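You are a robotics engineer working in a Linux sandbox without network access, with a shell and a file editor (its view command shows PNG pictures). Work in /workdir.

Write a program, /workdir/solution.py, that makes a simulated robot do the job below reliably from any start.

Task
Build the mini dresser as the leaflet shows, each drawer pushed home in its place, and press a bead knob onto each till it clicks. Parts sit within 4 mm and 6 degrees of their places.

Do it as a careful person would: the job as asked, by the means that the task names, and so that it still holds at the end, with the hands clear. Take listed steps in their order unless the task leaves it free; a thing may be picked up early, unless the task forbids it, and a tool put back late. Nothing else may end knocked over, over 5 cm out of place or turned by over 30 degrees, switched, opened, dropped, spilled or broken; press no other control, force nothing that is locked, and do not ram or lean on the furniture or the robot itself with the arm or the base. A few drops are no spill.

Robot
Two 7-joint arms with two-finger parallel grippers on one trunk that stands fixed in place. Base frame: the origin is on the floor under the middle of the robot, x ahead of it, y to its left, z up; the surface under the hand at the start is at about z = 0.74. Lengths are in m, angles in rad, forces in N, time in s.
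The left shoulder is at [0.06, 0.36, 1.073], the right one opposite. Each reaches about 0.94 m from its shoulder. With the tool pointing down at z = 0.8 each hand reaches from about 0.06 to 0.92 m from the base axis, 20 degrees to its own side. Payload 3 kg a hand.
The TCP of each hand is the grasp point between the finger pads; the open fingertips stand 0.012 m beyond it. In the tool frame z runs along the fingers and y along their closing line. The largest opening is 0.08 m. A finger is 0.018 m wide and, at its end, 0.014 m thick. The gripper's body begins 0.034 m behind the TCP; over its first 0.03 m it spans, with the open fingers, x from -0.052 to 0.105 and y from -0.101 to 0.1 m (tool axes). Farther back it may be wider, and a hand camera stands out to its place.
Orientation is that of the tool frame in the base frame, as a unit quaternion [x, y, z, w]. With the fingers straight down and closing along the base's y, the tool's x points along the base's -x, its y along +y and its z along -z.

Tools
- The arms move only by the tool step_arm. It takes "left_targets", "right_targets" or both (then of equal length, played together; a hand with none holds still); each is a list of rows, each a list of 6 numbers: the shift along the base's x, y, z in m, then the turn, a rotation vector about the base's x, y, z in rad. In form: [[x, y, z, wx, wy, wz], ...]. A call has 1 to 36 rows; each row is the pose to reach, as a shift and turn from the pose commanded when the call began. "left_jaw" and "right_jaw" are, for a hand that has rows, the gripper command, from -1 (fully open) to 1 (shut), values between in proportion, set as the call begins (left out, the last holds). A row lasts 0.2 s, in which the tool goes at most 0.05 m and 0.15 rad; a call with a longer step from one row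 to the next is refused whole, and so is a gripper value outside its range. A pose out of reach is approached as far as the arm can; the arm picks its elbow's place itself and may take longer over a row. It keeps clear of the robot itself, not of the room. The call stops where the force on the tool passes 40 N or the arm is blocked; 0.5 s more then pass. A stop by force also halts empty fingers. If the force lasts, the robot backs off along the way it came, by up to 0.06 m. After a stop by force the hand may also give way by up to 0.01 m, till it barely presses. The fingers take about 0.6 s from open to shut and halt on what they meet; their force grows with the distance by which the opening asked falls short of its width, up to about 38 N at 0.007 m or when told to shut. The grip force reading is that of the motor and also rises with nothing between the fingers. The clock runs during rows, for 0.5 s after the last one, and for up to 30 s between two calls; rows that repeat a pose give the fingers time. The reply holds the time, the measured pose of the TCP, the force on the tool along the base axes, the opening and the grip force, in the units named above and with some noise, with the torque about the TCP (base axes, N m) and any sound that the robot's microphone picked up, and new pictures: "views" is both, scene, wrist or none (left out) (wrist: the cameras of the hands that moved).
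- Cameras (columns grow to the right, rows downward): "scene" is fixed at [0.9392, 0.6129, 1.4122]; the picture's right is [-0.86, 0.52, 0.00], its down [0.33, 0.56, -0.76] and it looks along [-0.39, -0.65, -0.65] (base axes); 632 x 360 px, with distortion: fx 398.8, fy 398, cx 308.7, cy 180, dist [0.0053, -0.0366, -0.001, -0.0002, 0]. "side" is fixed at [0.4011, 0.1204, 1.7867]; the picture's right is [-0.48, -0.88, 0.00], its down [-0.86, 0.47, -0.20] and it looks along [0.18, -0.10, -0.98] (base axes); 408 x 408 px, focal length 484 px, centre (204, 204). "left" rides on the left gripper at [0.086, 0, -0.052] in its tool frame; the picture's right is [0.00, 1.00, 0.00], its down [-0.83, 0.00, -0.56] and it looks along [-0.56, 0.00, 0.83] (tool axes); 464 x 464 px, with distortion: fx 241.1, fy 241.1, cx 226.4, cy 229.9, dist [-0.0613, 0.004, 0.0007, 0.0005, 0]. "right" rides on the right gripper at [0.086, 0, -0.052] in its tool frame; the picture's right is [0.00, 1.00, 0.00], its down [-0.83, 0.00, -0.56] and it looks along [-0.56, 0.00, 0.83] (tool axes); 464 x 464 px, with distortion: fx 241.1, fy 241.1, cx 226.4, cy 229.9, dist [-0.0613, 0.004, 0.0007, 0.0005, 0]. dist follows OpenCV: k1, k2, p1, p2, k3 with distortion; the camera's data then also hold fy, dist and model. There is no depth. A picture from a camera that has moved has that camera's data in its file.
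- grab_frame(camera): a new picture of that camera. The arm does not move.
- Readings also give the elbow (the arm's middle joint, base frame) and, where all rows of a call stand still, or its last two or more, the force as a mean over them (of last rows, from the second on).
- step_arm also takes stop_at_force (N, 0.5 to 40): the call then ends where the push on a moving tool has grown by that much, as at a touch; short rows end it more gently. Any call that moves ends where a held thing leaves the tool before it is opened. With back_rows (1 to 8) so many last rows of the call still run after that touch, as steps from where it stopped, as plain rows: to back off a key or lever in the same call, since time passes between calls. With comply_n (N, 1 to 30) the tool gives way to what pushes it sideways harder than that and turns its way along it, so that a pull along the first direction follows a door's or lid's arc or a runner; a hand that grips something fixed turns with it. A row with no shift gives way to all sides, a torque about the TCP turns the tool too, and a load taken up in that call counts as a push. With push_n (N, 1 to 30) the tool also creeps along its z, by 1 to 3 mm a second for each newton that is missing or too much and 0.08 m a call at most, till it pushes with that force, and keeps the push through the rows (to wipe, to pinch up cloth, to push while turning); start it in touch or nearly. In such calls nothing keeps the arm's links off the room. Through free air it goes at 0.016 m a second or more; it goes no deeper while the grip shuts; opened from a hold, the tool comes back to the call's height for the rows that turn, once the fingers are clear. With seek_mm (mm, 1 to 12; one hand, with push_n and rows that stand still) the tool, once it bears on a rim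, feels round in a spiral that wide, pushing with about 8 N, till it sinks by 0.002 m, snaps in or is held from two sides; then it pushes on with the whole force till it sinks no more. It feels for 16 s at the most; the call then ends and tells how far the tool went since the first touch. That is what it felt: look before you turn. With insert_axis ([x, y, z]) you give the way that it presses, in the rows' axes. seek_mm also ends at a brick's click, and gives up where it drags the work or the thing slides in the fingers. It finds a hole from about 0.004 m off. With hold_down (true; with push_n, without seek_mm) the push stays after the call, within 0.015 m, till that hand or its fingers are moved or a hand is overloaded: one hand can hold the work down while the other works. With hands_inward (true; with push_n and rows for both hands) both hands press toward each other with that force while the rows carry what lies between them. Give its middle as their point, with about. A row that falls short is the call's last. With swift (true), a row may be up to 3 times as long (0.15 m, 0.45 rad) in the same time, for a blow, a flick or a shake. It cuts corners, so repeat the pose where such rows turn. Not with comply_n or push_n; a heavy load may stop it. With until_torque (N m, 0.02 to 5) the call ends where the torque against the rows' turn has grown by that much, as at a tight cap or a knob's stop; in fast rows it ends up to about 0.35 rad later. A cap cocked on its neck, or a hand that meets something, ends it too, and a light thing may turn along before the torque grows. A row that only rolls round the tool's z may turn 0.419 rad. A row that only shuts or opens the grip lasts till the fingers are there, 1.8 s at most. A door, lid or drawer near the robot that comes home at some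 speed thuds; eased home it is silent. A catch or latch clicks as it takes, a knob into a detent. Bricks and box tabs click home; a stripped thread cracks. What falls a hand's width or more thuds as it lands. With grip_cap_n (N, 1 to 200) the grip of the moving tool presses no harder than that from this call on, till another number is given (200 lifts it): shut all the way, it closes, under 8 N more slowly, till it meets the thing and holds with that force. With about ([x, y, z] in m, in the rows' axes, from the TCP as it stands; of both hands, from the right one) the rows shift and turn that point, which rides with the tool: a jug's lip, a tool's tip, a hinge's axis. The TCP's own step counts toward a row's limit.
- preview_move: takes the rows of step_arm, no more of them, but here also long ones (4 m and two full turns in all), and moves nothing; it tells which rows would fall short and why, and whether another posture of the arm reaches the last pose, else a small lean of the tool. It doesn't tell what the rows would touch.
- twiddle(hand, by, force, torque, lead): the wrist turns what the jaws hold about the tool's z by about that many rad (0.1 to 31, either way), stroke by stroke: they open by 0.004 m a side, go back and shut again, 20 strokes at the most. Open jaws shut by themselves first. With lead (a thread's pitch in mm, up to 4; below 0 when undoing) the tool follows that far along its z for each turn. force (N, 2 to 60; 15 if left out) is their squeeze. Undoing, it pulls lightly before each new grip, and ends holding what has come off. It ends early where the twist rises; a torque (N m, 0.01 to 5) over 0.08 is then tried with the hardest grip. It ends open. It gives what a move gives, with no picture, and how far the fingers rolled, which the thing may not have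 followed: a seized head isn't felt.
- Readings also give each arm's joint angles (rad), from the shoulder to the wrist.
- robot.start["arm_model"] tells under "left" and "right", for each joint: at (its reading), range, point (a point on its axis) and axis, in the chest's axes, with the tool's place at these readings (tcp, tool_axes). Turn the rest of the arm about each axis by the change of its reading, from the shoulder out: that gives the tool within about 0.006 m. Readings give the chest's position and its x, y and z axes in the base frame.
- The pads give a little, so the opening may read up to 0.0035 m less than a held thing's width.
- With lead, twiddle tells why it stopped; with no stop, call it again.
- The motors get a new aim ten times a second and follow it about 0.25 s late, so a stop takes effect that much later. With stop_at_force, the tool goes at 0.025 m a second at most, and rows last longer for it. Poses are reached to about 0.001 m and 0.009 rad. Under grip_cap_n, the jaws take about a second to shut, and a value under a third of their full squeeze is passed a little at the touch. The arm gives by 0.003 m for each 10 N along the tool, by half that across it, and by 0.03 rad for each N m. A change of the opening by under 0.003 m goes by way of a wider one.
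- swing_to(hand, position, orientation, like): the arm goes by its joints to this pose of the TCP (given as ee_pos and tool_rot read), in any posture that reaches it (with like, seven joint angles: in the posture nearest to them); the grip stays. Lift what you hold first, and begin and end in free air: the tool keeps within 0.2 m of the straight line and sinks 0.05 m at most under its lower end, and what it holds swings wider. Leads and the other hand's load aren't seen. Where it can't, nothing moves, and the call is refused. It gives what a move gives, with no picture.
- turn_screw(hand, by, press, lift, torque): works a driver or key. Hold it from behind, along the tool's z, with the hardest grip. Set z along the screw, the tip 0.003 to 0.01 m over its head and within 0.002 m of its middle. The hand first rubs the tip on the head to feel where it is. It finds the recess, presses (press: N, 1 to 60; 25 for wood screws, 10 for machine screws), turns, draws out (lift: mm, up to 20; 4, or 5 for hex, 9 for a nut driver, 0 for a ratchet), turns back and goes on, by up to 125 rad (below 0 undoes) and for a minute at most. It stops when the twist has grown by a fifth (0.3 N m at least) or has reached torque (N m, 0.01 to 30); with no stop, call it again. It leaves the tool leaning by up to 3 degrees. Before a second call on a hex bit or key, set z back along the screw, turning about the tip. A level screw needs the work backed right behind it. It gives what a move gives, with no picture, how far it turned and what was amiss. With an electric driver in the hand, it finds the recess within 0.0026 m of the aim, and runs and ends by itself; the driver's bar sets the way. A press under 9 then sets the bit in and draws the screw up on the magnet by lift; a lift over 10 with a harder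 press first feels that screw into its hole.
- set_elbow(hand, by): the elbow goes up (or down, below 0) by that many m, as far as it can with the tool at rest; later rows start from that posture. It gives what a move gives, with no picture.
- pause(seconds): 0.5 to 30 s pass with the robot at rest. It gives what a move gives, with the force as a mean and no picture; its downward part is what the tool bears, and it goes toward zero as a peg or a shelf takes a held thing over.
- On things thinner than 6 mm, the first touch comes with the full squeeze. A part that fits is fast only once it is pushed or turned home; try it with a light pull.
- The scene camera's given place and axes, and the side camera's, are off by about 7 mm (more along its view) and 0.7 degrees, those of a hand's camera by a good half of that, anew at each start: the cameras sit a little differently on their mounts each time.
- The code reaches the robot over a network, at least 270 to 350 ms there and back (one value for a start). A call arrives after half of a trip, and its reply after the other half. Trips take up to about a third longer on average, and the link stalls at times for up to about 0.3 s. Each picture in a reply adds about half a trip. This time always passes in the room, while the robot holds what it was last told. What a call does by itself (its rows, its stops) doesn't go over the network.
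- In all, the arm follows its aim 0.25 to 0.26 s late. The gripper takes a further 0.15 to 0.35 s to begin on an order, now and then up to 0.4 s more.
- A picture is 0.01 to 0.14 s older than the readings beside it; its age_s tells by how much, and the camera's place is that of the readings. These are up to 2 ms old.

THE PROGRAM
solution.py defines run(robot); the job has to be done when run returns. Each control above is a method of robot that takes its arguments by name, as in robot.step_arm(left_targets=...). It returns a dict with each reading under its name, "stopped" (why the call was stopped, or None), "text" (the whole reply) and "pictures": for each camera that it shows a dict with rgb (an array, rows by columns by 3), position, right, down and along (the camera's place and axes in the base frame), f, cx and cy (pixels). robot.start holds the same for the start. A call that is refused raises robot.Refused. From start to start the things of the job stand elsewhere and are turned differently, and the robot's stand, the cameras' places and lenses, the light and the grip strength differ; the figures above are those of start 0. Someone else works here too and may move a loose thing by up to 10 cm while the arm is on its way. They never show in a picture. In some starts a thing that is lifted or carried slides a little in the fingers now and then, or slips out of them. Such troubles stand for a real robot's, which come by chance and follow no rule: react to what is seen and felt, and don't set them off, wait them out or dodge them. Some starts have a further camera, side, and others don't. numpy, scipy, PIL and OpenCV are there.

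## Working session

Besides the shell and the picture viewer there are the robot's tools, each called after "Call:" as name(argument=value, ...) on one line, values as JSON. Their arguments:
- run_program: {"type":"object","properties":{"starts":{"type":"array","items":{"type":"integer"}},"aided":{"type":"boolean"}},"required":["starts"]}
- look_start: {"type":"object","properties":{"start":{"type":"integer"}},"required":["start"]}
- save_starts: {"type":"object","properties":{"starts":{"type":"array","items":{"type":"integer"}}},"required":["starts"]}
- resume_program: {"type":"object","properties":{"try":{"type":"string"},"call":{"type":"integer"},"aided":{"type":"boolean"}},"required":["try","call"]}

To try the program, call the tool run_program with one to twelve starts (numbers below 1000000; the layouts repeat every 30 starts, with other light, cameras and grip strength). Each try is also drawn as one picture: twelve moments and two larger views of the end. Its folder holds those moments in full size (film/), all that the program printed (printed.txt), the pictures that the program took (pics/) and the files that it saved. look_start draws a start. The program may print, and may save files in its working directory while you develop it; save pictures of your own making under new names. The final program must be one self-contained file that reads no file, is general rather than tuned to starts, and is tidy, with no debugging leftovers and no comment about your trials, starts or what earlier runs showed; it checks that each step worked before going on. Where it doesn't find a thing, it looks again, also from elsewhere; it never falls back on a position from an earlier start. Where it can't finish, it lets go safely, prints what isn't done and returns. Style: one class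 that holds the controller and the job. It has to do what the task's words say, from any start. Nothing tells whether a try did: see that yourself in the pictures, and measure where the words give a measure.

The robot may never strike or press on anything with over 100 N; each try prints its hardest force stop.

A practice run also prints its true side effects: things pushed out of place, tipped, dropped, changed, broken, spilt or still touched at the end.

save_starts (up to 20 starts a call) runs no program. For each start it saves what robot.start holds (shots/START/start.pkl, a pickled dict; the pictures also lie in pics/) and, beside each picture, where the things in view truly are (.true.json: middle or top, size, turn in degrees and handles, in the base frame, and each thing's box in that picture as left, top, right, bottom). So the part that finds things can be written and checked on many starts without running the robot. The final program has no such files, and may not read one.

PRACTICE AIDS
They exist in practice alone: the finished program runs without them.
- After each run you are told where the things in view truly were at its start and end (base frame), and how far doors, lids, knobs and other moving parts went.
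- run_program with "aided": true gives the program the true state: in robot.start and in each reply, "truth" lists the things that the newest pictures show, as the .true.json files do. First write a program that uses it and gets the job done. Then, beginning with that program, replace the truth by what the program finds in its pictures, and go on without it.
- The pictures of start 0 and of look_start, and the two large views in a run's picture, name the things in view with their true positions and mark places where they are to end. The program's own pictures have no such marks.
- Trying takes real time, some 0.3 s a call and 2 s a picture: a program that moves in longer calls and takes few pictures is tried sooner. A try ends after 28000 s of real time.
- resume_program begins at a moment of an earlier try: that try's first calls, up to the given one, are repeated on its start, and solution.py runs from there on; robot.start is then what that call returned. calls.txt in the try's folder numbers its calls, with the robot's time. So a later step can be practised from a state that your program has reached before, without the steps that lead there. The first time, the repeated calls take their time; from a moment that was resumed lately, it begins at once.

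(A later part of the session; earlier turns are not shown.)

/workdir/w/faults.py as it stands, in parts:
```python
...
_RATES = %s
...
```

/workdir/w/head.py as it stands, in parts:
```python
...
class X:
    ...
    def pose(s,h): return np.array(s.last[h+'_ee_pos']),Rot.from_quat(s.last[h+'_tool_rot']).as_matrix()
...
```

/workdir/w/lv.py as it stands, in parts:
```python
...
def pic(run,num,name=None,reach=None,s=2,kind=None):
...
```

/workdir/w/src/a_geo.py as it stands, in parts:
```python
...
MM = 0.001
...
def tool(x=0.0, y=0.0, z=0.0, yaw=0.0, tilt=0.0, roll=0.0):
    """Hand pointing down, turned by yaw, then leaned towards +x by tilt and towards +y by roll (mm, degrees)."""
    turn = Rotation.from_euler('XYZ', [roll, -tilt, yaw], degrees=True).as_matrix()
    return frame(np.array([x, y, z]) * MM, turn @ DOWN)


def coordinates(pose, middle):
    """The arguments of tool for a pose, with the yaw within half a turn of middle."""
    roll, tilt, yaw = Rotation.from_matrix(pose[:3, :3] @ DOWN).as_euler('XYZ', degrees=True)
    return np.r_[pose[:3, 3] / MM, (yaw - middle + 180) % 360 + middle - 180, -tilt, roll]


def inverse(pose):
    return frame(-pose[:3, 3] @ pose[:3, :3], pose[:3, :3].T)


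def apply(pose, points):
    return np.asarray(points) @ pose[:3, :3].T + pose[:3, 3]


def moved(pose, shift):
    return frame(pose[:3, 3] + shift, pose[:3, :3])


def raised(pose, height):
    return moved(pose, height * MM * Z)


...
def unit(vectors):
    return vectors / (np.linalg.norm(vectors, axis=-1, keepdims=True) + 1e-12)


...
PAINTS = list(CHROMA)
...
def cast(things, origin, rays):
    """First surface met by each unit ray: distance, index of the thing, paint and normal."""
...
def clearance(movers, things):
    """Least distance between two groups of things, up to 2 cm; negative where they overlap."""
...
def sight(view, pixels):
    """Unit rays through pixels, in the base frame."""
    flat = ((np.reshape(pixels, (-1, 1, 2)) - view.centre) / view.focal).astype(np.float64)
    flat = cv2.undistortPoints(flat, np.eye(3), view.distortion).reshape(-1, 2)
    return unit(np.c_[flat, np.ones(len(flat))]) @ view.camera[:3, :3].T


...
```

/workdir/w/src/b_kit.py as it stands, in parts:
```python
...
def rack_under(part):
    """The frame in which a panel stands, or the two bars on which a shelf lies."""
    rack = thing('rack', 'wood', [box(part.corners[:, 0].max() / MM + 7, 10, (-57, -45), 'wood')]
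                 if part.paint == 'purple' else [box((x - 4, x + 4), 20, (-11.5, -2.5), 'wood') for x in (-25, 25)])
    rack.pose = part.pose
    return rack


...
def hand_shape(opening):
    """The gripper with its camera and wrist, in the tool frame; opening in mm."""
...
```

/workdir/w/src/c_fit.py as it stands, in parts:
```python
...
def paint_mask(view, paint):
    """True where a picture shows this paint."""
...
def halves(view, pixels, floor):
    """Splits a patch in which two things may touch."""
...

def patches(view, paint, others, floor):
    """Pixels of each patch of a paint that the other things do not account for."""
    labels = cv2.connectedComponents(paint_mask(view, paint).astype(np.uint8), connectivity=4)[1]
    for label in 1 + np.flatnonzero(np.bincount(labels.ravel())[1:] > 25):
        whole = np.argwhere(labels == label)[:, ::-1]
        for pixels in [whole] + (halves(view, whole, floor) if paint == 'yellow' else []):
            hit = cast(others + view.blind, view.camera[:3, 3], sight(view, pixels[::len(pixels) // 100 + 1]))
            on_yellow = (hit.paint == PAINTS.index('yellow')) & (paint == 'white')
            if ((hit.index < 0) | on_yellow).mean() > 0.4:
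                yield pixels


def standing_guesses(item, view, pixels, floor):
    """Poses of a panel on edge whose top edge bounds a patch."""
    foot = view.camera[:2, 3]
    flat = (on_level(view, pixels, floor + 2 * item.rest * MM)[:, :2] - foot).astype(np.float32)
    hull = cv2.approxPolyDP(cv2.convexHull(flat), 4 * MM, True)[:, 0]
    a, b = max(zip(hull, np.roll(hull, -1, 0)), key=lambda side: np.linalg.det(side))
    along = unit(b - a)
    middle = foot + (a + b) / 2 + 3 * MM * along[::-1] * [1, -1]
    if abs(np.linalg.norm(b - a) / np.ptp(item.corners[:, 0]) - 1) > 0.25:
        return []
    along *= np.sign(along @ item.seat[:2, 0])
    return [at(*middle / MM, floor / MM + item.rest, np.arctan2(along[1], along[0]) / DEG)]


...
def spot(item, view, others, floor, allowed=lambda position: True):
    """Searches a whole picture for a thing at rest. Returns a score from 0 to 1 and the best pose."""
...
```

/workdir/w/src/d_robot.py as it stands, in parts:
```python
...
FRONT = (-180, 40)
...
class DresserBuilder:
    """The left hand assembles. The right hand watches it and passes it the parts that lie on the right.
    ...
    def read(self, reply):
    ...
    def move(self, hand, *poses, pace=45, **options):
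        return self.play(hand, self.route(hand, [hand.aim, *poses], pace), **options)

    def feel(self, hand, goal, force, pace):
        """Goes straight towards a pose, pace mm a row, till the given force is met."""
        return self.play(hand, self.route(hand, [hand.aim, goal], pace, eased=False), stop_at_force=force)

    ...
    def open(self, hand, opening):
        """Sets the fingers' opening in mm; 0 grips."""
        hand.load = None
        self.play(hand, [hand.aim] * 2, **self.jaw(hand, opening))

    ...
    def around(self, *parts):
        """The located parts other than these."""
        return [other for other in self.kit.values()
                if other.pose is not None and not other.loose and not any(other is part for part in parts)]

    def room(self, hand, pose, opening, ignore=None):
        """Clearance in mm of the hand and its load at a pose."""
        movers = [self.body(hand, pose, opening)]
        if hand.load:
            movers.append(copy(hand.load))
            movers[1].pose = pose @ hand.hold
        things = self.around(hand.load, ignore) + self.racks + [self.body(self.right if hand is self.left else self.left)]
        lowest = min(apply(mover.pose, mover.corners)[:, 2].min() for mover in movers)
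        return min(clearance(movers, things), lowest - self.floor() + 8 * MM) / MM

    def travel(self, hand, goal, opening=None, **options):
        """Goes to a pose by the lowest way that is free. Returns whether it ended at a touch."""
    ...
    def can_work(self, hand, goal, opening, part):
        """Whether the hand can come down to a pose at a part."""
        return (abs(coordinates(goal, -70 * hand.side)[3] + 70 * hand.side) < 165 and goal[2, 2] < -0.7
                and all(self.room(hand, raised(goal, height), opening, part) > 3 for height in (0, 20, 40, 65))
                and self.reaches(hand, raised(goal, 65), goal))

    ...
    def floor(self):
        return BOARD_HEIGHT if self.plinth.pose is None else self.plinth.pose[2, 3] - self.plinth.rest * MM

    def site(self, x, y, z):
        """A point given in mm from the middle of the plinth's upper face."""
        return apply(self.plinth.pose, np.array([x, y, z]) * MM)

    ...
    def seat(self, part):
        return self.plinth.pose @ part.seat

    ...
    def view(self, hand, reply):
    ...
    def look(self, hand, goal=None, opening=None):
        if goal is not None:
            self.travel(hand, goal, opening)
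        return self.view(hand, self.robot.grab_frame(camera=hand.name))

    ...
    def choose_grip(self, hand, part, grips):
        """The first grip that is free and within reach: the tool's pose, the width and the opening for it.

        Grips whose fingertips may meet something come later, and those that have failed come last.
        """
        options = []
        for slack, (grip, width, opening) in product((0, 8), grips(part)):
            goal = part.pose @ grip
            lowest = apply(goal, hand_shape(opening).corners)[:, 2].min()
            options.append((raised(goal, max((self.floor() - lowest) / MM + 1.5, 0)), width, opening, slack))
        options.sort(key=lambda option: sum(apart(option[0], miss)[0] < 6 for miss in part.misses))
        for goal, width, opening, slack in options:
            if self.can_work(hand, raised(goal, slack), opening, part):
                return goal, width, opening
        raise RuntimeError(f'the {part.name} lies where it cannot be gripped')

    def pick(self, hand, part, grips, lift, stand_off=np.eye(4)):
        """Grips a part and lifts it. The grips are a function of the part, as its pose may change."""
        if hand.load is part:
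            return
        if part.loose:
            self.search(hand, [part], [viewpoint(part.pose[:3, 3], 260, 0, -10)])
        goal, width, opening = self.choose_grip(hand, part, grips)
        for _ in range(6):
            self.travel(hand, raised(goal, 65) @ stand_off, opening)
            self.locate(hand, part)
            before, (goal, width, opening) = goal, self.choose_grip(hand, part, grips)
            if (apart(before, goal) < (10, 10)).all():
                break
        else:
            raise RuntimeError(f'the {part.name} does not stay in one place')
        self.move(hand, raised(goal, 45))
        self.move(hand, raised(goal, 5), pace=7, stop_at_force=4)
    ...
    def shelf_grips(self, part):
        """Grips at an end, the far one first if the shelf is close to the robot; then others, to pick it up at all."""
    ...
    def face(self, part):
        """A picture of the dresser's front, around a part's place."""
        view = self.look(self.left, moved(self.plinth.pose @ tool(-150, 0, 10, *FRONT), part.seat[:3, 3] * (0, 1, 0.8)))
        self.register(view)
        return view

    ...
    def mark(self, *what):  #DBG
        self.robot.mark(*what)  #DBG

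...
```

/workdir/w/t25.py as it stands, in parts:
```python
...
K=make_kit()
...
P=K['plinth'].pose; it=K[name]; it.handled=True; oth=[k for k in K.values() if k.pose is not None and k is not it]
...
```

```bash
cd /workdir; ls; ls runs 2>/dev/null | tail -30; cat w/t25.py; cat w/faults.py; cat w/rec.py
```

```text
pics
runs
shots
solution.py
start0
w
020_start213
020_start214
020_start215
020_start216
020_start217
020_start218
020_start219
020_start220
020_start221
021_start214
022_start210
022_start212
022_start213
022_start216
022_start218
022_start219
023_start210
023_start212
023_start213
023_start216
023_start218
023_start219
024_start210
024_start211
024_start213
024_start214
024_start216
024_start218
024_start219
024_start221
# offline search for a fallen part in the views after a given setback
from lv import *
import time
run,name,pat=sys.argv[1:4]
L=load(run,False); views=[]; state=None; cur=[]; others=None
for e in L:
    if e[0]!='mark': continue
    a=e[2]
    if a[0] in('fit','spot'): others=a[6]
    if a[0]=='step': cur=[]
    if a[0]=='view': cur.append(a[1])
    if a[0]=='setback' and a[1]==name and pat in a[2]: break
K=make_kit()
for k,p in others.items(): K[k].pose=p
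P=K['plinth'].pose; it=K[name]; it.handled=True; oth=[k for k in K.values() if k.pose is not None and k is not it]
ims=[]
for n in cur:
    V,_,_=pic(run,n); out=[]
    for lv_ in eval(sys.argv[4]):
        sc,pose=spot(it,V,oth,P[2,3]+(lv_-18)*MM); out.append((sc,pose))
        print(n,lv_,'%.2f'%sc,offset(P,pose) if pose is not None else '')
    it.pose=max(out,key=lambda o:o[0])[1]
    ims.append((draw(V,[it],oth,s=1) if it.pose is not None else V.raw)[::-1,::-1,::-1])
cv2.imwrite('a.png',np.vstack([np.hstack((ims+[0*ims[0]]*6)[i:i+3]) for i in (0,3)]))


# ---- development only: deliberate drops, to exercise the recoveries ----
_RATES = %s
_play = DresserBuilder.play
def _faulty(self, hand, path, **options):
    if not hasattr(self, '_rng'):
        self._rng = np.random.default_rng(int(abs(self.robot.start['left_ee_pos'][0] * 1e4 + self.robot.start['right_ee_pos'][1] * 1e7))); self._drops = {}
    part = hand.load
    if part is not None and len(path) >= 6 and apart(path[0], path[-1])[0] > 60 and self._drops.get((part.name, hand.name), 0) < _RATES.get('most', 1) and not getattr(self, '_calm', 0):
        rate = _RATES.get(part.name.split()[-1], 0)
        if self._rng.random() < rate:
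            self._drops[part.name, hand.name] = self._drops.get((part.name, hand.name), 0) + 1
            k = int(self._rng.integers(1, len(path) - 2))
            if _play(self, hand, path[:k], **options): return True
            self.mark('inject', part.name, offset(self.plinth.pose, part.pose))
            hand.load = None
            _play(self, hand, path[k:k + 4], **self.jaw(hand, min(hand.opening + 6, 80)))
            _play(self, hand, [hand.aim] * 2, **self.jaw(hand, 0))
            hand.load = part
            return _play(self, hand, [hand.aim])
    return _play(self, hand, path, **options)
DresserBuilder.play = _faulty
_set_down = DresserBuilder.set_down
def _calm_set_down(self, hand, *a):
    self._calm = hand is self.left
    try: _set_down(self, hand, *a)
    finally: self._calm = 0
DresserBuilder.set_down = _calm_set_down
ATTEMPTS = _RATES.get('attempts', ATTEMPTS)


# ---- development recorder (not part of the final program) ----
import pickle as _pickle, time as _time


class _Rec:
    def __init__(s, robot):
        s._r = robot; s.Refused = robot.Refused; s.start = robot.start
        s.log = [('start', {}, s._slim(robot.start), _time.time(), _time.process_time())]

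    def _slim(s, r):
        r = dict(r)
        r['pictures'] = {k: {a: b for a, b in p.items() if a != 'rgb'} for k, p in (r.get('pictures') or {}).items()}
        return r

    def __getattr__(s, name):
        def call(**kw):
            try:
                r = getattr(s._r, name)(**kw)
            except s.Refused as e:
                s.log.append((name, kw, {'refused': str(e)}, _time.time(), _time.process_time())); raise
            s.log.append((name, kw, s._slim(r), _time.time(), _time.process_time()))
            return r
        return call

    def mark(s, *a):
        s.log.append(('mark', {}, a, _time.time(), _time.process_time()))

    def save(s):
        _pickle.dump(s.log, open('log.pkl', 'wb'))
```

```bash
cd /workdir/w; python build.py; python t25.py 024_start210 top "could not" "(0,114)"; cat ../runs/024_start210/printed.txt | head -40; ls ../runs/024_start210 ../runs/024_start210/film
```

```text
1436 lines
65 0 0.00 
65 114 0.00 
66 0 0.00 
66 114 0.00 
67 0 0.00 
67 114 0.00 
68 0 0.00 
68 114 0.00 
69 0 0.66 [239.8 -61.6 -11.7 -0.4 -0.2 81.6]
69 114 0.00 
70 0 0.00 
70 114 0.00 
right shelf: the right shelf slipped out of the fingers
right shelf: the right shelf had to be laid down for a better grip
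right shelf: the right shelf slipped out of the fingers
right shelf: the right shelf had to be laid down for a better grip
left shelf: the left shelf slipped out of the fingers
left shelf: the left shelf had to be laid down for a better grip
left shelf: the left shelf slipped out of the fingers
left shelf: the left shelf had to be laid down for a better grip
top: the top slipped out of the fingers
top: the top slipped out of the fingers
top: could not find the top
top: could not find the top
top: could not find the top
top: could not find the top
top: could not find the top
top: could not find the top
top: could not find the top
top: could not find the top
top: could not find the top
top: could not find the top
Not done: top, pink drawer, teal drawer, orange drawer, blue drawer, pink knob, teal knob, orange knob, blue knob
../runs/024_start210:
calls.txt
film
film.png
log.pkl
pics
printed.txt
solution.py

../runs/024_start210/film:
00_0s.png
01_43s.png
02_72s.png
03_120s.png
04_152s.png
05_221s.png
06_284s.png
07_396s.png
08_492s.png
09_682s.png
10_801s.png
11_926s.png
```

View /workdir/w/a.png

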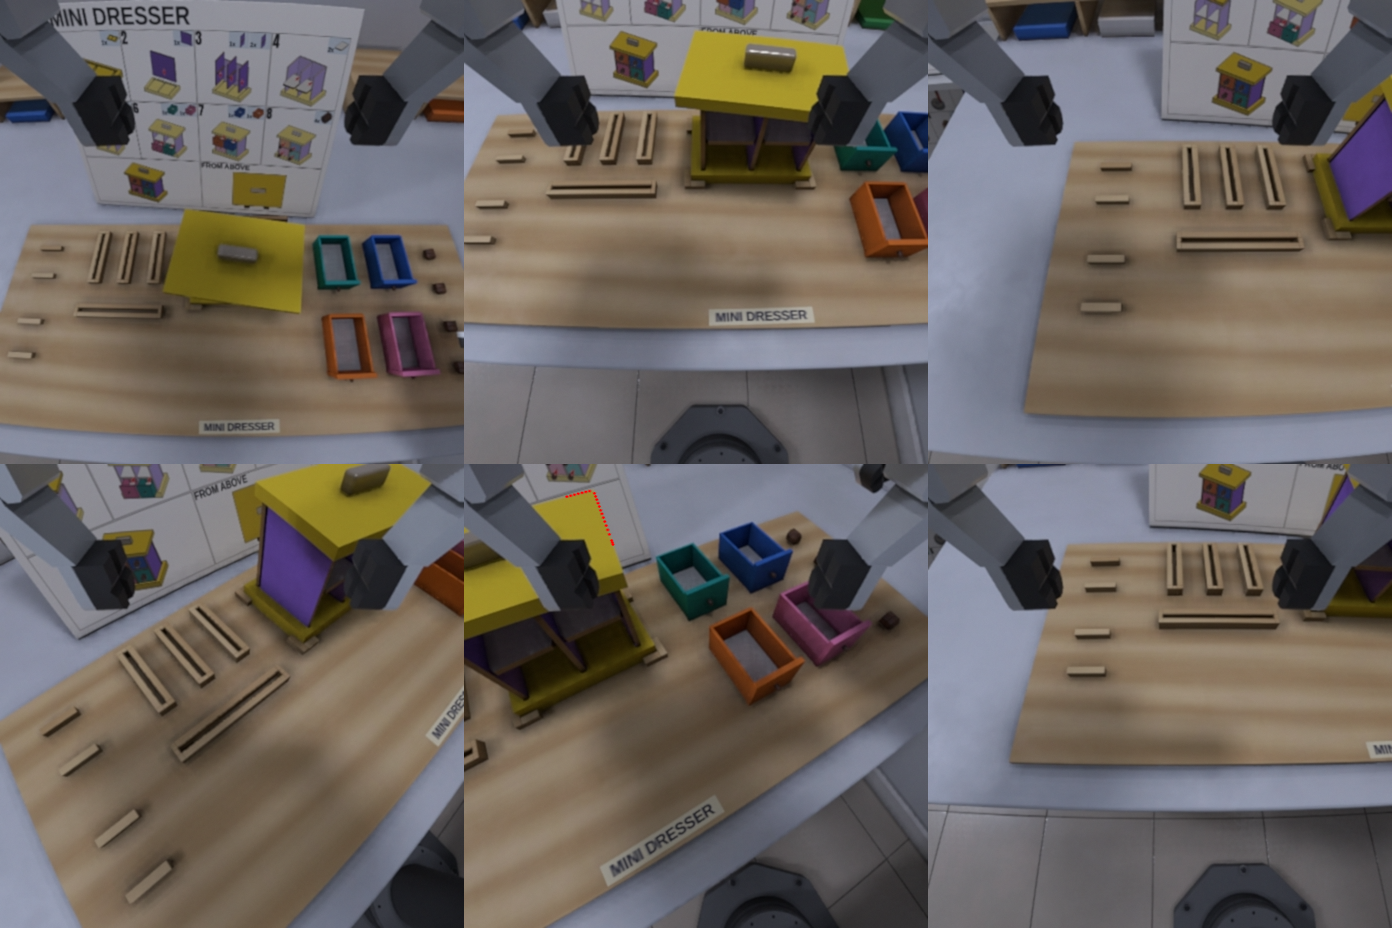

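View /workdir/runs/024_start210/film/11_926s.png

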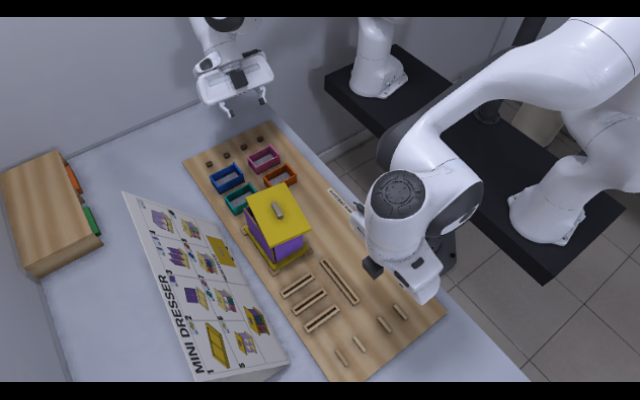

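```bash
cd /workdir/w; python - <<'E'
p='src/c_fit.py'; s=open(p).read()
old=s[s.index('def patches('):s.index('def standing_guesses')]
new='''def patches(view, paint, others, floor):
    """Pixels of each patch of a paint that the other things, where they stand above the floor, do not account for."""
    labels = cv2.connectedComponents(paint_mask(view, paint).astype(np.uint8), connectivity=4)[1]
    for label in 1 + np.flatnonzero(np.bincount(labels.ravel())[1:] > 25):
        whole = np.argwhere(labels == label)[:, ::-1]
        for pixels in [whole] + (halves(view, whole, floor) if paint == 'yellow' else []):
            origin, rays = view.camera[:3, 3], sight(view, pixels[::len(pixels) // 100 + 1])
            hit = cast(others + view.blind, origin, rays)
            on_yellow = (hit.paint == PAINTS.index('yellow')) & (paint == 'white')
            if ((origin[2] + hit.depth * rays[:, 2] < floor) | on_yellow).mean() > 0.4:
                yield pixels


'''
s=s.replace(old,new); open(p,'w').write(s)
E
python build.py; python t25.py 024_start210 top "could not" "(0,114)"; cat ../runs/024_start211/printed.txt; ls ../runs/024_start211/film; python t25.py 024_start211 "right shelf" "cannot be" "(0,)"
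```

```text
1437 lines
65 0 0.00 
65 114 0.77 [-14.1 1.9 104.2 0.1 -0.0 171.3]
66 0 0.00 
66 114 0.74 [-12.8 1.6 103.9 -0.4 -0.3 171.2]
67 0 0.00 
67 114 0.00 
68 0 0.00 
68 114 0.18 [-4.4 18.7 105.2 -5.5 5.5 -176.6]
69 0 0.66 [239.8 -61.6 -11.7 -0.4 -0.2 81.6]
69 114 0.00 
70 0 0.00 
70 114 0.00 
right shelf: the right shelf slipped out of the fingers
right shelf: the right shelf lies where it cannot be gripped
right shelf: the right shelf lies where it cannot be gripped
right shelf: the right shelf lies where it cannot be gripped
right shelf: the right shelf lies where it cannot be gripped
right shelf: the right shelf lies where it cannot be gripped
right shelf: the right shelf lies where it cannot be gripped
right shelf: the right shelf lies where it cannot be gripped
right shelf: the right shelf lies where it cannot be gripped
right shelf: the right shelf lies where it cannot be gripped
right shelf: the right shelf lies where it cannot be gripped
right shelf: the right shelf lies where it cannot be gripped
Not done: right shelf, left shelf, top, pink drawer, teal drawer, orange drawer, blue drawer, pink knob, teal knob, orange knob, blue knob
00_0s.png
01_20s.png
02_40s.png
03_62s.png
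04_83s.png
05_110s.png
06_132s.png
07_163s.png
08_201s.png
09_238s.png
10_280s.png
11_318s.png
36 0 0.84 [-106.7 89.3 -11.9 9.3 0.1 145.4]
```

View /workdir/w/a.png

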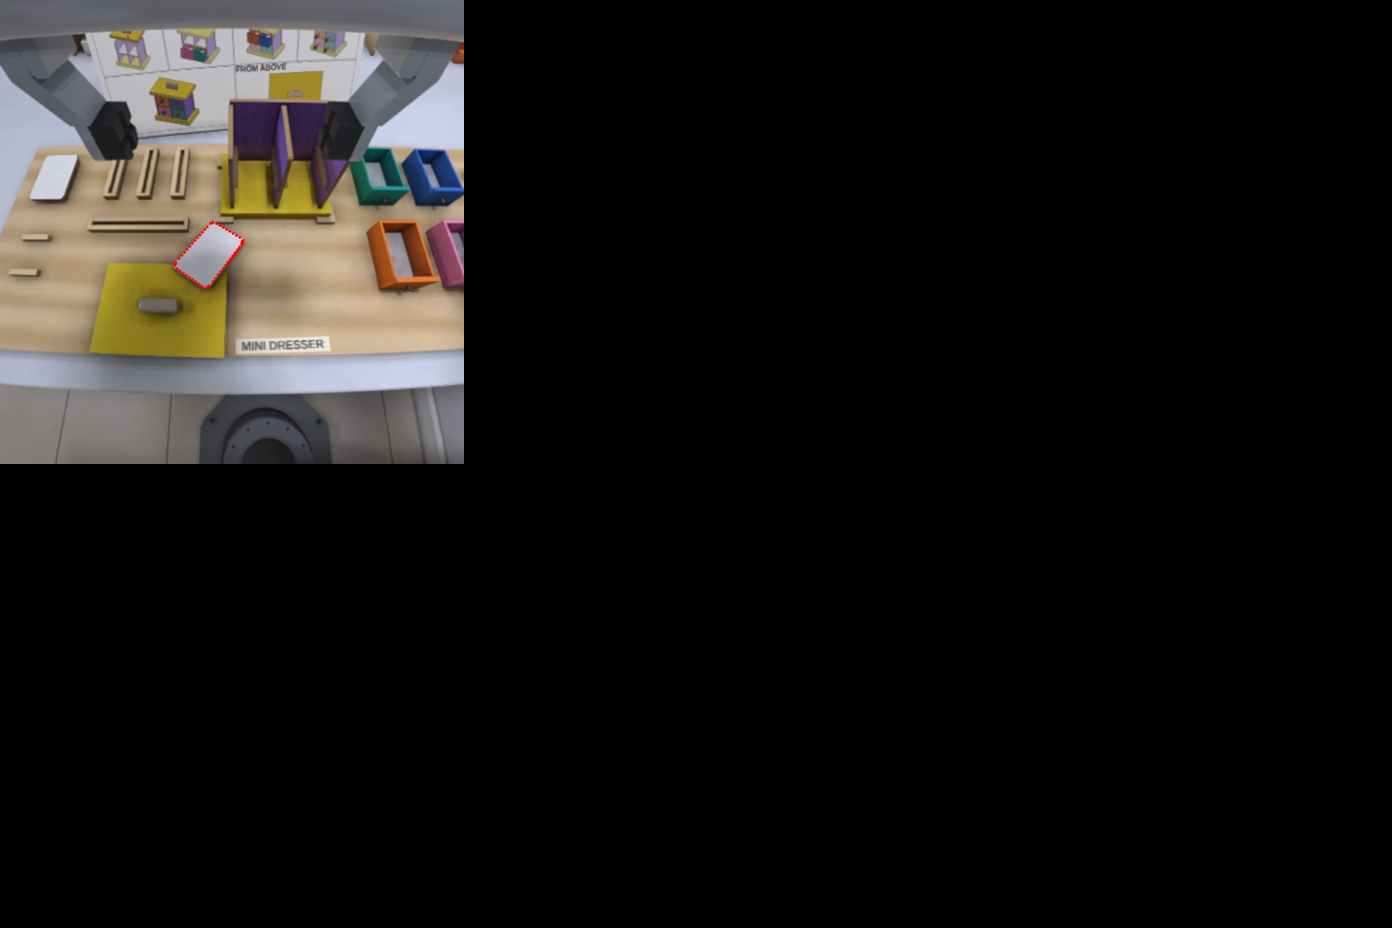

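```bash
cd /workdir/w; cat t26.py | head -60; sed -n 1,40p lv.py; tail -20 ../runs/024_start211/calls.txt | cut -c1-200
```

```text
exec(open('t25.py').read().split('ims=[]')[0])
ims=[]
for n in cur:
    V,_,_=pic(run,n); im=V.raw[...,::-1].copy()
    for px in patches(V,it.paint,oth,P[2,3]-0.018):
        if not 400<len(px)<20000: continue
        im[px[:,1],px[:,0],0]=255; im[px[:,1],px[:,0],1]//=2
        for g in propped_guesses(it,V,px):
            it.pose=g; o=overlap(it,V,oth)
            if o>0.3:
                su=refine(it,[V],oth,PROPPED,(8,5,2.5,1.5,1.5))
                print(n,len(px),offset(P,g)[:3],g[2,:3]*57,'%.2f'%o,'->',offset(P,it.pose)[:3],it.pose[2,:3]*57,'%.2f %.2f'%(su,overlap(it,V,oth)))
    ims.append(im[::-1,::-1])
cv2.imwrite('a.png',np.vstack([np.hstack((ims+[0*ims[0]]*6)[i:i+3]) for i in (0,3)]))
# lv.py run [regex of step] [-a all calls] [-f fits]
import sys,re
from vt import *
np.set_printoptions(suppress=True,precision=1,linewidth=200,formatter={'float':lambda x:'%.1f'%x})
def extra(t): return ' | '.join(l for l in t.split('\n') if not l.startswith(('left_','right_','chest','time_s','stops so far','left joints','right joints'))).replace('the force on the tool changed by as much as was asked','TOUCH').split('; the commanded')[0]
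def show(run,pat='.',allc=False,fits=False):
    L=load(run,False); step='survey'; n=-1; P=np.eye(4); K=make_kit(); truth=None
    for e in L:
        if e[0]!='mark':
            n+=1; r=e[2]
            if r.get('pictures'): truth=r.get('truth')
            if not re.search(pat,step): continue
            t=r.get('refused') or extra(r.get('text',''))
            if e[0]=='step_arm':
                h='left' if 'left_targets' in e[1] else 'right'
                if 'refused' in r: print('  #%d'%n,t); continue
                if allc or (t and 'TOUCH' not in t) :
                    T=frame(r[h+'_ee_pos'],Rot.from_quat(r[h+'_tool_rot']).as_matrix())
                    print('  #%d %.0fs %s r%d'%(n,r['time_s'],h[0],len(e[1][h+'_targets'])),coordinates(inverse(P)@T,-70 if h=='left' else 70),'F',np.array(r[h+'_wrist_force']),'w%.1f'%(r[h+'_gripper_width']*1e3),t[:230],('q '+str(np.round(r[h+'_joint angles'],2).tolist())) if t and 'TOUCH' not in t and 'heard' not in t else '')
            elif e[0]=='preview_move' and 'short' in t: print('  #%d preview'%n,t[:200])
            continue
        a=e[2]
        if a[0]=='step': step=a[1]
        if a[0] in('cal','fit') and a[1]=='plinth' and a[3] is not None: P=a[3]
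        if not re.search(pat,step): continue
        if a[0] in('aim','view','anchor','short','mount'): continue
        if a[0] in('fit','spot','cal'):
            if fits or a[4]<0.4 or a[0]=='spot':
                ref=P@K[a[1]].seat; o=offset(ref,a[3]); tr=''
                if truth:
                    c=apply(a[3],(K[a[1]].corners.min(0)+K[a[1]].corners.max(0))/2); t=min(truth,key=lambda t:np.linalg.norm(t['centre']-c)); tr='err %s'%((c-t['centre'])*1e3)
                print('   %s %s %.2f v%s'%(a[0],a[1],a[4],a[5]),'seat' if abs(o[:3]).max()<120 else 'at',o if abs(o[:3]).max()<120 else offset(P,a[3]),tr)
        else: print(('#%d '%n if a[0]=='step' else '   ')+' '.join(str(np.array(x)).replace('\n','') if not isinstance(x,(str,float,np.floating)) else ('%.2f'%x if not isinstance(x,str) else x) for x in a))
def pic(run,num,name=None,reach=None,s=2,kind=None):
    L=load(run,False); K=make_kit(); files={c:sorted(glob.glob('/workdir/runs/%s/pics/*_%s.png'%(run,c)),key=lambda f:int(os.path.basename(f).split('_')[0])) for c in('left','right')}
    pics={}; V=None; best=None
    for e in L:
        if e[0]!='mark':
            for c,p in (e[2].get('pictures') or {}).items():
                if c in files: pics[c]=(p,files[c].pop(0))
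139 269.9 s preview_move
140 276.9 s step_arm
141 280.1 s step_arm
142 280.5 s grab_frame
143 281.2 s preview_move
144 282.2 s step_arm
145 285.0 s step_arm
146 286.7 s step_arm
147 287.7 s step_arm
148 289.9 s step_arm
149 291.1 s step_arm
150 299.0 s step_arm
151 300.6 s step_arm
152 302.6 s step_arm
153 303.8 s step_arm
154 305.6 s pause
155 308.3 s step_arm
156 308.6 s grab_frame
157 316.4 s step_arm
158 318.0 s step_arm
```

```bash
cd /workdir/w; cat > t27.py <<'E'
exec(open('t25.py').read().split('ims=[]')[0])
V,_,_=pic(run,cur[-1]); sc,it.pose=spot(it,V,oth,P[2,3]-0.018)
B=DresserBuilder.__new__(DresserBuilder); B.kit=K; B.plinth=K['plinth']
first={}
for e in L:
    if e[0]=='mark' and e[2][0]=='spot': first.setdefault(e[2][1],e[2][3])
B.racks=[]
for n,p in first.items():
    if n.split()[-1] in('panel','shelf'):
        c=copy(K[n]); c.pose=p; B.racks.append(rack_under(c))
B.left,B.right=[SimpleNamespace(name=n,side=s,load=None,pose=P@tool(-100,300*s,200),opening=80) for n,s in(('left',1),('right',-1))]
for grip,w,op in B.shelf_grips(it):
    goal=it.pose@grip
    low=apply(goal,hand_shape(op).corners)[:,2].min(); goal=raised(goal,max((B.floor()-low)/MM+1.5,0))
    out=[]
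    for h in (0,8,28,48):
        body=B.body(B.left,raised(goal,h),op)
        c=min(((clearance([body],[t])/MM,t.name) for t in B.around(it)+B.racks))
        out.append('%.1f %s'%c)
    print(coordinates(inverse(P)@goal,-70),out)
E
python t27.py 024_start211 "right shelf" "cannot be"
```

```text
Traceback (most recent call last):
  File "/workdir/w/t27.py", line 3, in <module>
    B=DresserBuilder.__new__(DresserBuilder); B.kit=K; B.plinth=K['plinth']
      ^^^^^^^^^^^^^^
NameError: name 'DresserBuilder' is not defined
```

```bash
cd /workdir/w; head -12 vt.py; sed -i "2i exec(open('src/d_robot.py').read())" t27.py; python t27.py 024_start211 "right shelf" "cannot be"
```

```text
from lg import *
for _f in('a_geo','b_kit','c_fit'): exec(compile(open('/workdir/w/src/%s.py'%_f).read(),_f,'exec'))
def views(run):
    L=load(run); out=[]; tag='start'; O=None; last=None
    for e in L:
        if e[0]=='mark':
            if e[2][0]=='tag': tag=e[2][1]
            if e[2][0]=='O': O=e[2][1]
            continue
        if 'time_s' in e[2]: last=e[2]
        for c,p in (e[2].get('pictures') or {}).items():
            v=develop(p); v.hand=c; v.tag=tag; v.truth=e[2].get('truth'); v.raw=p['rgb']; v.last=last; v.file=p['file']; out.append(v)Traceback (most recent call last):
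  File "/workdir/w/t27.py", line 3, in <module>
    V,_,_=pic(run,cur[-1]); sc,it.pose=spot(it,V,oth,P[2,3]-0.018)
          ~~~^^^^^^^^^^^^^
  File "/workdir/w/lv.py", line 35, in pic
    L=load(run,False); K=make_kit(); files={c:sorted(glob.glob('/workdir/runs/%s/pics/*_%s.png'%(run,c)),key=lambda f:int(os.path.basename(f).split('_')[0])) for c in('left','right')}
  File "/workdir/w/lg.py", line 5, in load
    run=run if os.path.isdir(run) else '/workdir/runs/'+run
               ~~~~~~~~~~~~~^^^^^
  File "<frozen genericpath>", line 51, in isdir
TypeError: stat: path should be string, bytes, os.PathLike or integer, not function
```

```bash
cd /workdir/w; sed -i "2s/.*/exec(open('src\/d_robot.py').read().split('def run(robot)')[0])/" t27.py; python t27.py 024_start211 "right shelf" "cannot be"
```

```text
[-137.0 110.2 -1.6 -34.3 4.8 -5.9] ['-5.5 top', '0.5 top', '18.0 top', '20.0 back panel']
[-137.0 110.2 -2.1 -34.2 2.4 -4.2] ['-5.5 top', '0.4 top', '18.7 top', '20.0 back panel']
[-137.0 110.2 -2.5 -34.2 -0.1 -2.5] ['-5.5 top', '0.4 top', '19.5 top', '20.0 back panel']
[-106.7 89.3 -4.5 -214.2 -0.0 -0.0] ['-1.6 rack', '-1.6 rack', '1.5 left panel', '2.4 left panel']
[-106.7 89.3 -4.5 -34.2 -0.0 -0.0] ['-1.6 rack', '-1.6 rack', '10.9 left panel', '10.9 left panel']
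[-93.6 80.3 -4.5 -214.2 -0.0 -0.0] ['-3.3 rack', '-1.6 rack', '3.4 middle panel', '5.9 middle panel']
[-93.6 80.3 -4.5 -34.2 -0.0 -0.0] ['-3.3 rack', '-2.4 left panel', '-2.3 left panel', '-2.2 left panel']
[-119.8 98.3 -4.5 -214.2 -0.0 -0.0] ['-6.3 top', '-4.2 left panel', '-4.0 left panel', '-2.9 left panel']
[-119.8 98.3 -4.5 -34.2 -0.0 -0.0] ['-6.3 top', '-0.8 top', '18.4 rack', '20.0 back panel']
[-82.2 72.4 -4.5 -214.2 -0.0 -0.0] ['-12.5 left panel', '-6.5 left panel', '-2.2 middle panel', '0.5 middle panel']
[-82.2 72.4 -4.5 -34.2 -0.0 -0.0] ['-12.5 left panel', '-8.0 left panel', '-7.9 left panel', '-7.9 left panel']
[-131.3 106.2 -4.5 -214.2 -0.0 -0.0] ['-4.9 top', '-4.2 left panel', '-4.2 left panel', '-3.0 left panel']
[-131.3 106.2 -4.5 -34.2 -0.0 -0.0] ['-4.9 top', '-0.8 top', '18.4 rack', '20.0 back panel']
[-106.7 89.3 -1.6 -216.9 -20.5 14.7] ['-30.6 left panel', '-24.6 left panel', '-9.1 left panel', '1.7 middle panel']
[-106.7 89.3 -1.6 -36.9 -20.5 14.7] ['-30.6 left panel', '-24.6 left panel', '-9.1 left panel', '-8.0 left panel']
[-93.6 80.3 -1.6 -216.9 -20.5 14.7] ['-30.3 left panel', '-24.3 left panel', '-9.7 left panel', '-2.7 left panel']
[-93.6 80.3 -1.6 -36.9 -20.5 14.7] ['-30.3 left panel', '-24.3 left panel', '-9.7 left panel', '-8.0 left panel']
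[-119.8 98.3 -1.6 -216.9 -20.5 14.7] ['-18.2 left panel', '-14.8 left panel', '-6.3 left panel', '2.5 left panel']
[-119.8 98.3 -1.6 -36.9 -20.5 14.7] ['-18.2 left panel', '-14.8 left panel', '-6.3 left panel', '0.1 left panel']
[-82.2 72.4 -1.6 -216.9 -20.5 14.7] ['-26.8 left panel', '-22.4 left panel', '-18.8 left panel', '-14.1 left panel']
[-82.2 72.4 -1.6 -36.9 -20.5 14.7] ['-26.8 left panel', '-22.4 left panel', '-18.8 left panel', '-14.1 left panel']
[-131.3 106.2 -1.6 -216.9 -20.5 14.7] ['-5.6 left panel', '-2.2 left panel', '-5.8 left panel', '-2.3 left panel']
[-131.3 106.2 -1.6 -36.9 -20.5 14.7] ['-5.6 left panel', '-2.2 left panel', '6.3 left panel', '10.1 left panel']
[-106.7 89.3 -1.6 -216.9 20.5 -14.7] ['-2.8 rack', '-1.9 left panel', '7.6 left panel', '20.0 back panel']
[-106.7 89.3 -1.6 -36.9 20.5 -14.7] ['-2.8 rack', '2.3 top', '14.7 top', '20.0 back panel']
[-93.6 80.3 -1.6 -216.9 20.5 -14.7] ['-3.9 left panel', '-3.9 left panel', '8.2 left panel', '20.0 back panel']
[-93.6 80.3 -1.6 -36.9 20.5 -14.7] ['-5.6 top', '-1.3 rack', '14.0 rack', '17.2 left panel']
[-119.8 98.3 -1.6 -216.9 20.5 -14.7] ['-5.6 top', '-0.8 top', '15.1 top', '20.0 back panel']
[-119.8 98.3 -1.6 -36.9 20.5 -14.7] ['-5.6 top', '-0.8 top', '15.1 top', '20.0 back panel']
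[-82.2 72.4 -1.6 -216.9 20.5 -14.7] ['0.3 left panel', '0.3 left panel', '10.0 left panel', '19.9 left panel']
[-82.2 72.4 -1.6 -36.9 20.5 -14.7] ['-4.4 top', '1.0 top', '5.7 left panel', '9.2 left panel']
[-131.3 106.2 -1.6 -216.9 20.5 -14.7] ['-5.4 top', '-0.7 top', '14.5 top', '20.0 back panel']
[-131.3 106.2 -1.6 -36.9 20.5 -14.7] ['-5.4 top', '-0.7 top', '14.5 top', '20.0 back panel']
```

```bash
cd /workdir/w; python - <<'E'
p='src/d_robot.py'; s=open(p).read()
def rep(a,b):
    global s
    assert s.count(a)==1,a; s=s.replace(a,b)
rep('''                return goal, width, opening
        raise RuntimeError(f'the {part.name} lies where it cannot be gripped')
''','''                return goal, width, opening
        if part.paint == 'white':
            self.drag(part)
        raise RuntimeError(f'the {part.name} lay where it could not be gripped')

    def drag(self, part):
        """Draws a shelf with the left fingertips a little way towards the free place in front of the dresser."""
        hand = self.left
        pull = 30 * MM * unit((self.site(-160, 0, 0) - part.pose[:3, 3]) * (1, 1, 0))
        for tilt, yaw in product((0, 25), (0, -90)):
            goal = moved(tool(0, 0, 15, yaw, tilt), part.pose[:3, 3])
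            if all(self.can_work(hand, pose, 10, part) for pose in (raised(goal, 5), moved(goal, pull + 5 * MM * Z))):
                part.loose = True
                self.travel(hand, raised(goal, 25), 10)
                if self.feel(hand, raised(goal, -8), 2, 1.5):
                    self.move(hand, moved(hand.aim, pull), pace=4, push_n=3)
                self.mark('dragged', hand.pose, hand.force, self.text)  #DBG
                return self.move(hand, raised(hand.aim, 60))
''')
rep('''        things = self.around(hand.load, ignore) + self.racks + [self.body(self.right if hand is self.left else self.left)]
''','''        other = self.right if hand is self.left else self.left
        things = self.around(hand.load, ignore) + self.racks + [self.body(other)]
''')
rep('''        view = self.look(self.left, moved(self.plinth.pose @ tool(-150, 0, 10, *FRONT), part.seat[:3, 3] * (0, 1, 0.8)))
''','''        _, y, z = part.seat[:3, 3] / MM
        view = self.look(self.left, self.plinth.pose @ tool(-150, y, 10 + 0.8 * z, *FRONT))
''')
open(p,'w').write(s)
E
cat >> faults.py <<'E'
if _RATES.get('drag'):
    _choose = DresserBuilder.choose_grip
    def _choose_or_drag(self, hand, part, grips):
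        n = getattr(self, '_drops', {}).get((part.name, 'left'), 0)
        if part.paint == 'white' and n > getattr(part, '_dragged', 0):
            part._dragged = n
            return _choose(self, hand, part, lambda _: [])
        return _choose(self, hand, part, grips)
    DresserBuilder.choose_grip = _choose_or_drag
E
python build.py; (timeout 500 python fast.py 0 2 3 13 21 5 2>&1 | tail -20)
```

```text
1455 lines
  calls 453 rows 2302 pics 83 swings 0
   l sing knob 0.037 blue knob [ -60  280  190 -180   40    0]
   l sing shelf 0.029 left shelf [-141  335   55    0   14    0]
== 21 ((735, -55), (-184, 206, -103))
The dresser is built.
  calls 451 rows 2264 pics 83 swings 0
   l sing knob 0.039 blue knob [-110  280  190 -180   40    0]
   l sing panel 0.037 back panel [ 42  28  98 -90   0 -10]
   l stretch 0.778 back panel [ 42  28  98 -90   0 -10]
== 5 ((535, 95), (-150, 164, 87))
The dresser is built.
  calls 453 rows 2311 pics 83 swings 0
   l jump -0.532 top [-150  164   53   -3    0    0]
   l limit j4 0.000 left shelf [-141  279   55    0   14    0]
   l limit j5 0.036 blue knob [ -40  280  190 -180   40    0]
   l q3 -1.669 top [-150  164   73   -3    0    0]
   l sing knob 0.023 blue knob [ -40  280  190 -180   40    0]
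   l sing shelf 0.012 left shelf [-141  122   55    0   14    0]
   l sing top 0.023 top [-150  164   53   -3    0    0]
   wall 0.049 survey [ -85 -375  304   28    0    0]
```

```bash
cd /workdir/w; python build.py "{'shelf':0.5,'top':0.4,'drawer':0.25,'knob':0.2,'most':1,'drag':1}"; cp -r src src_025
```

```text
1494 lines
```

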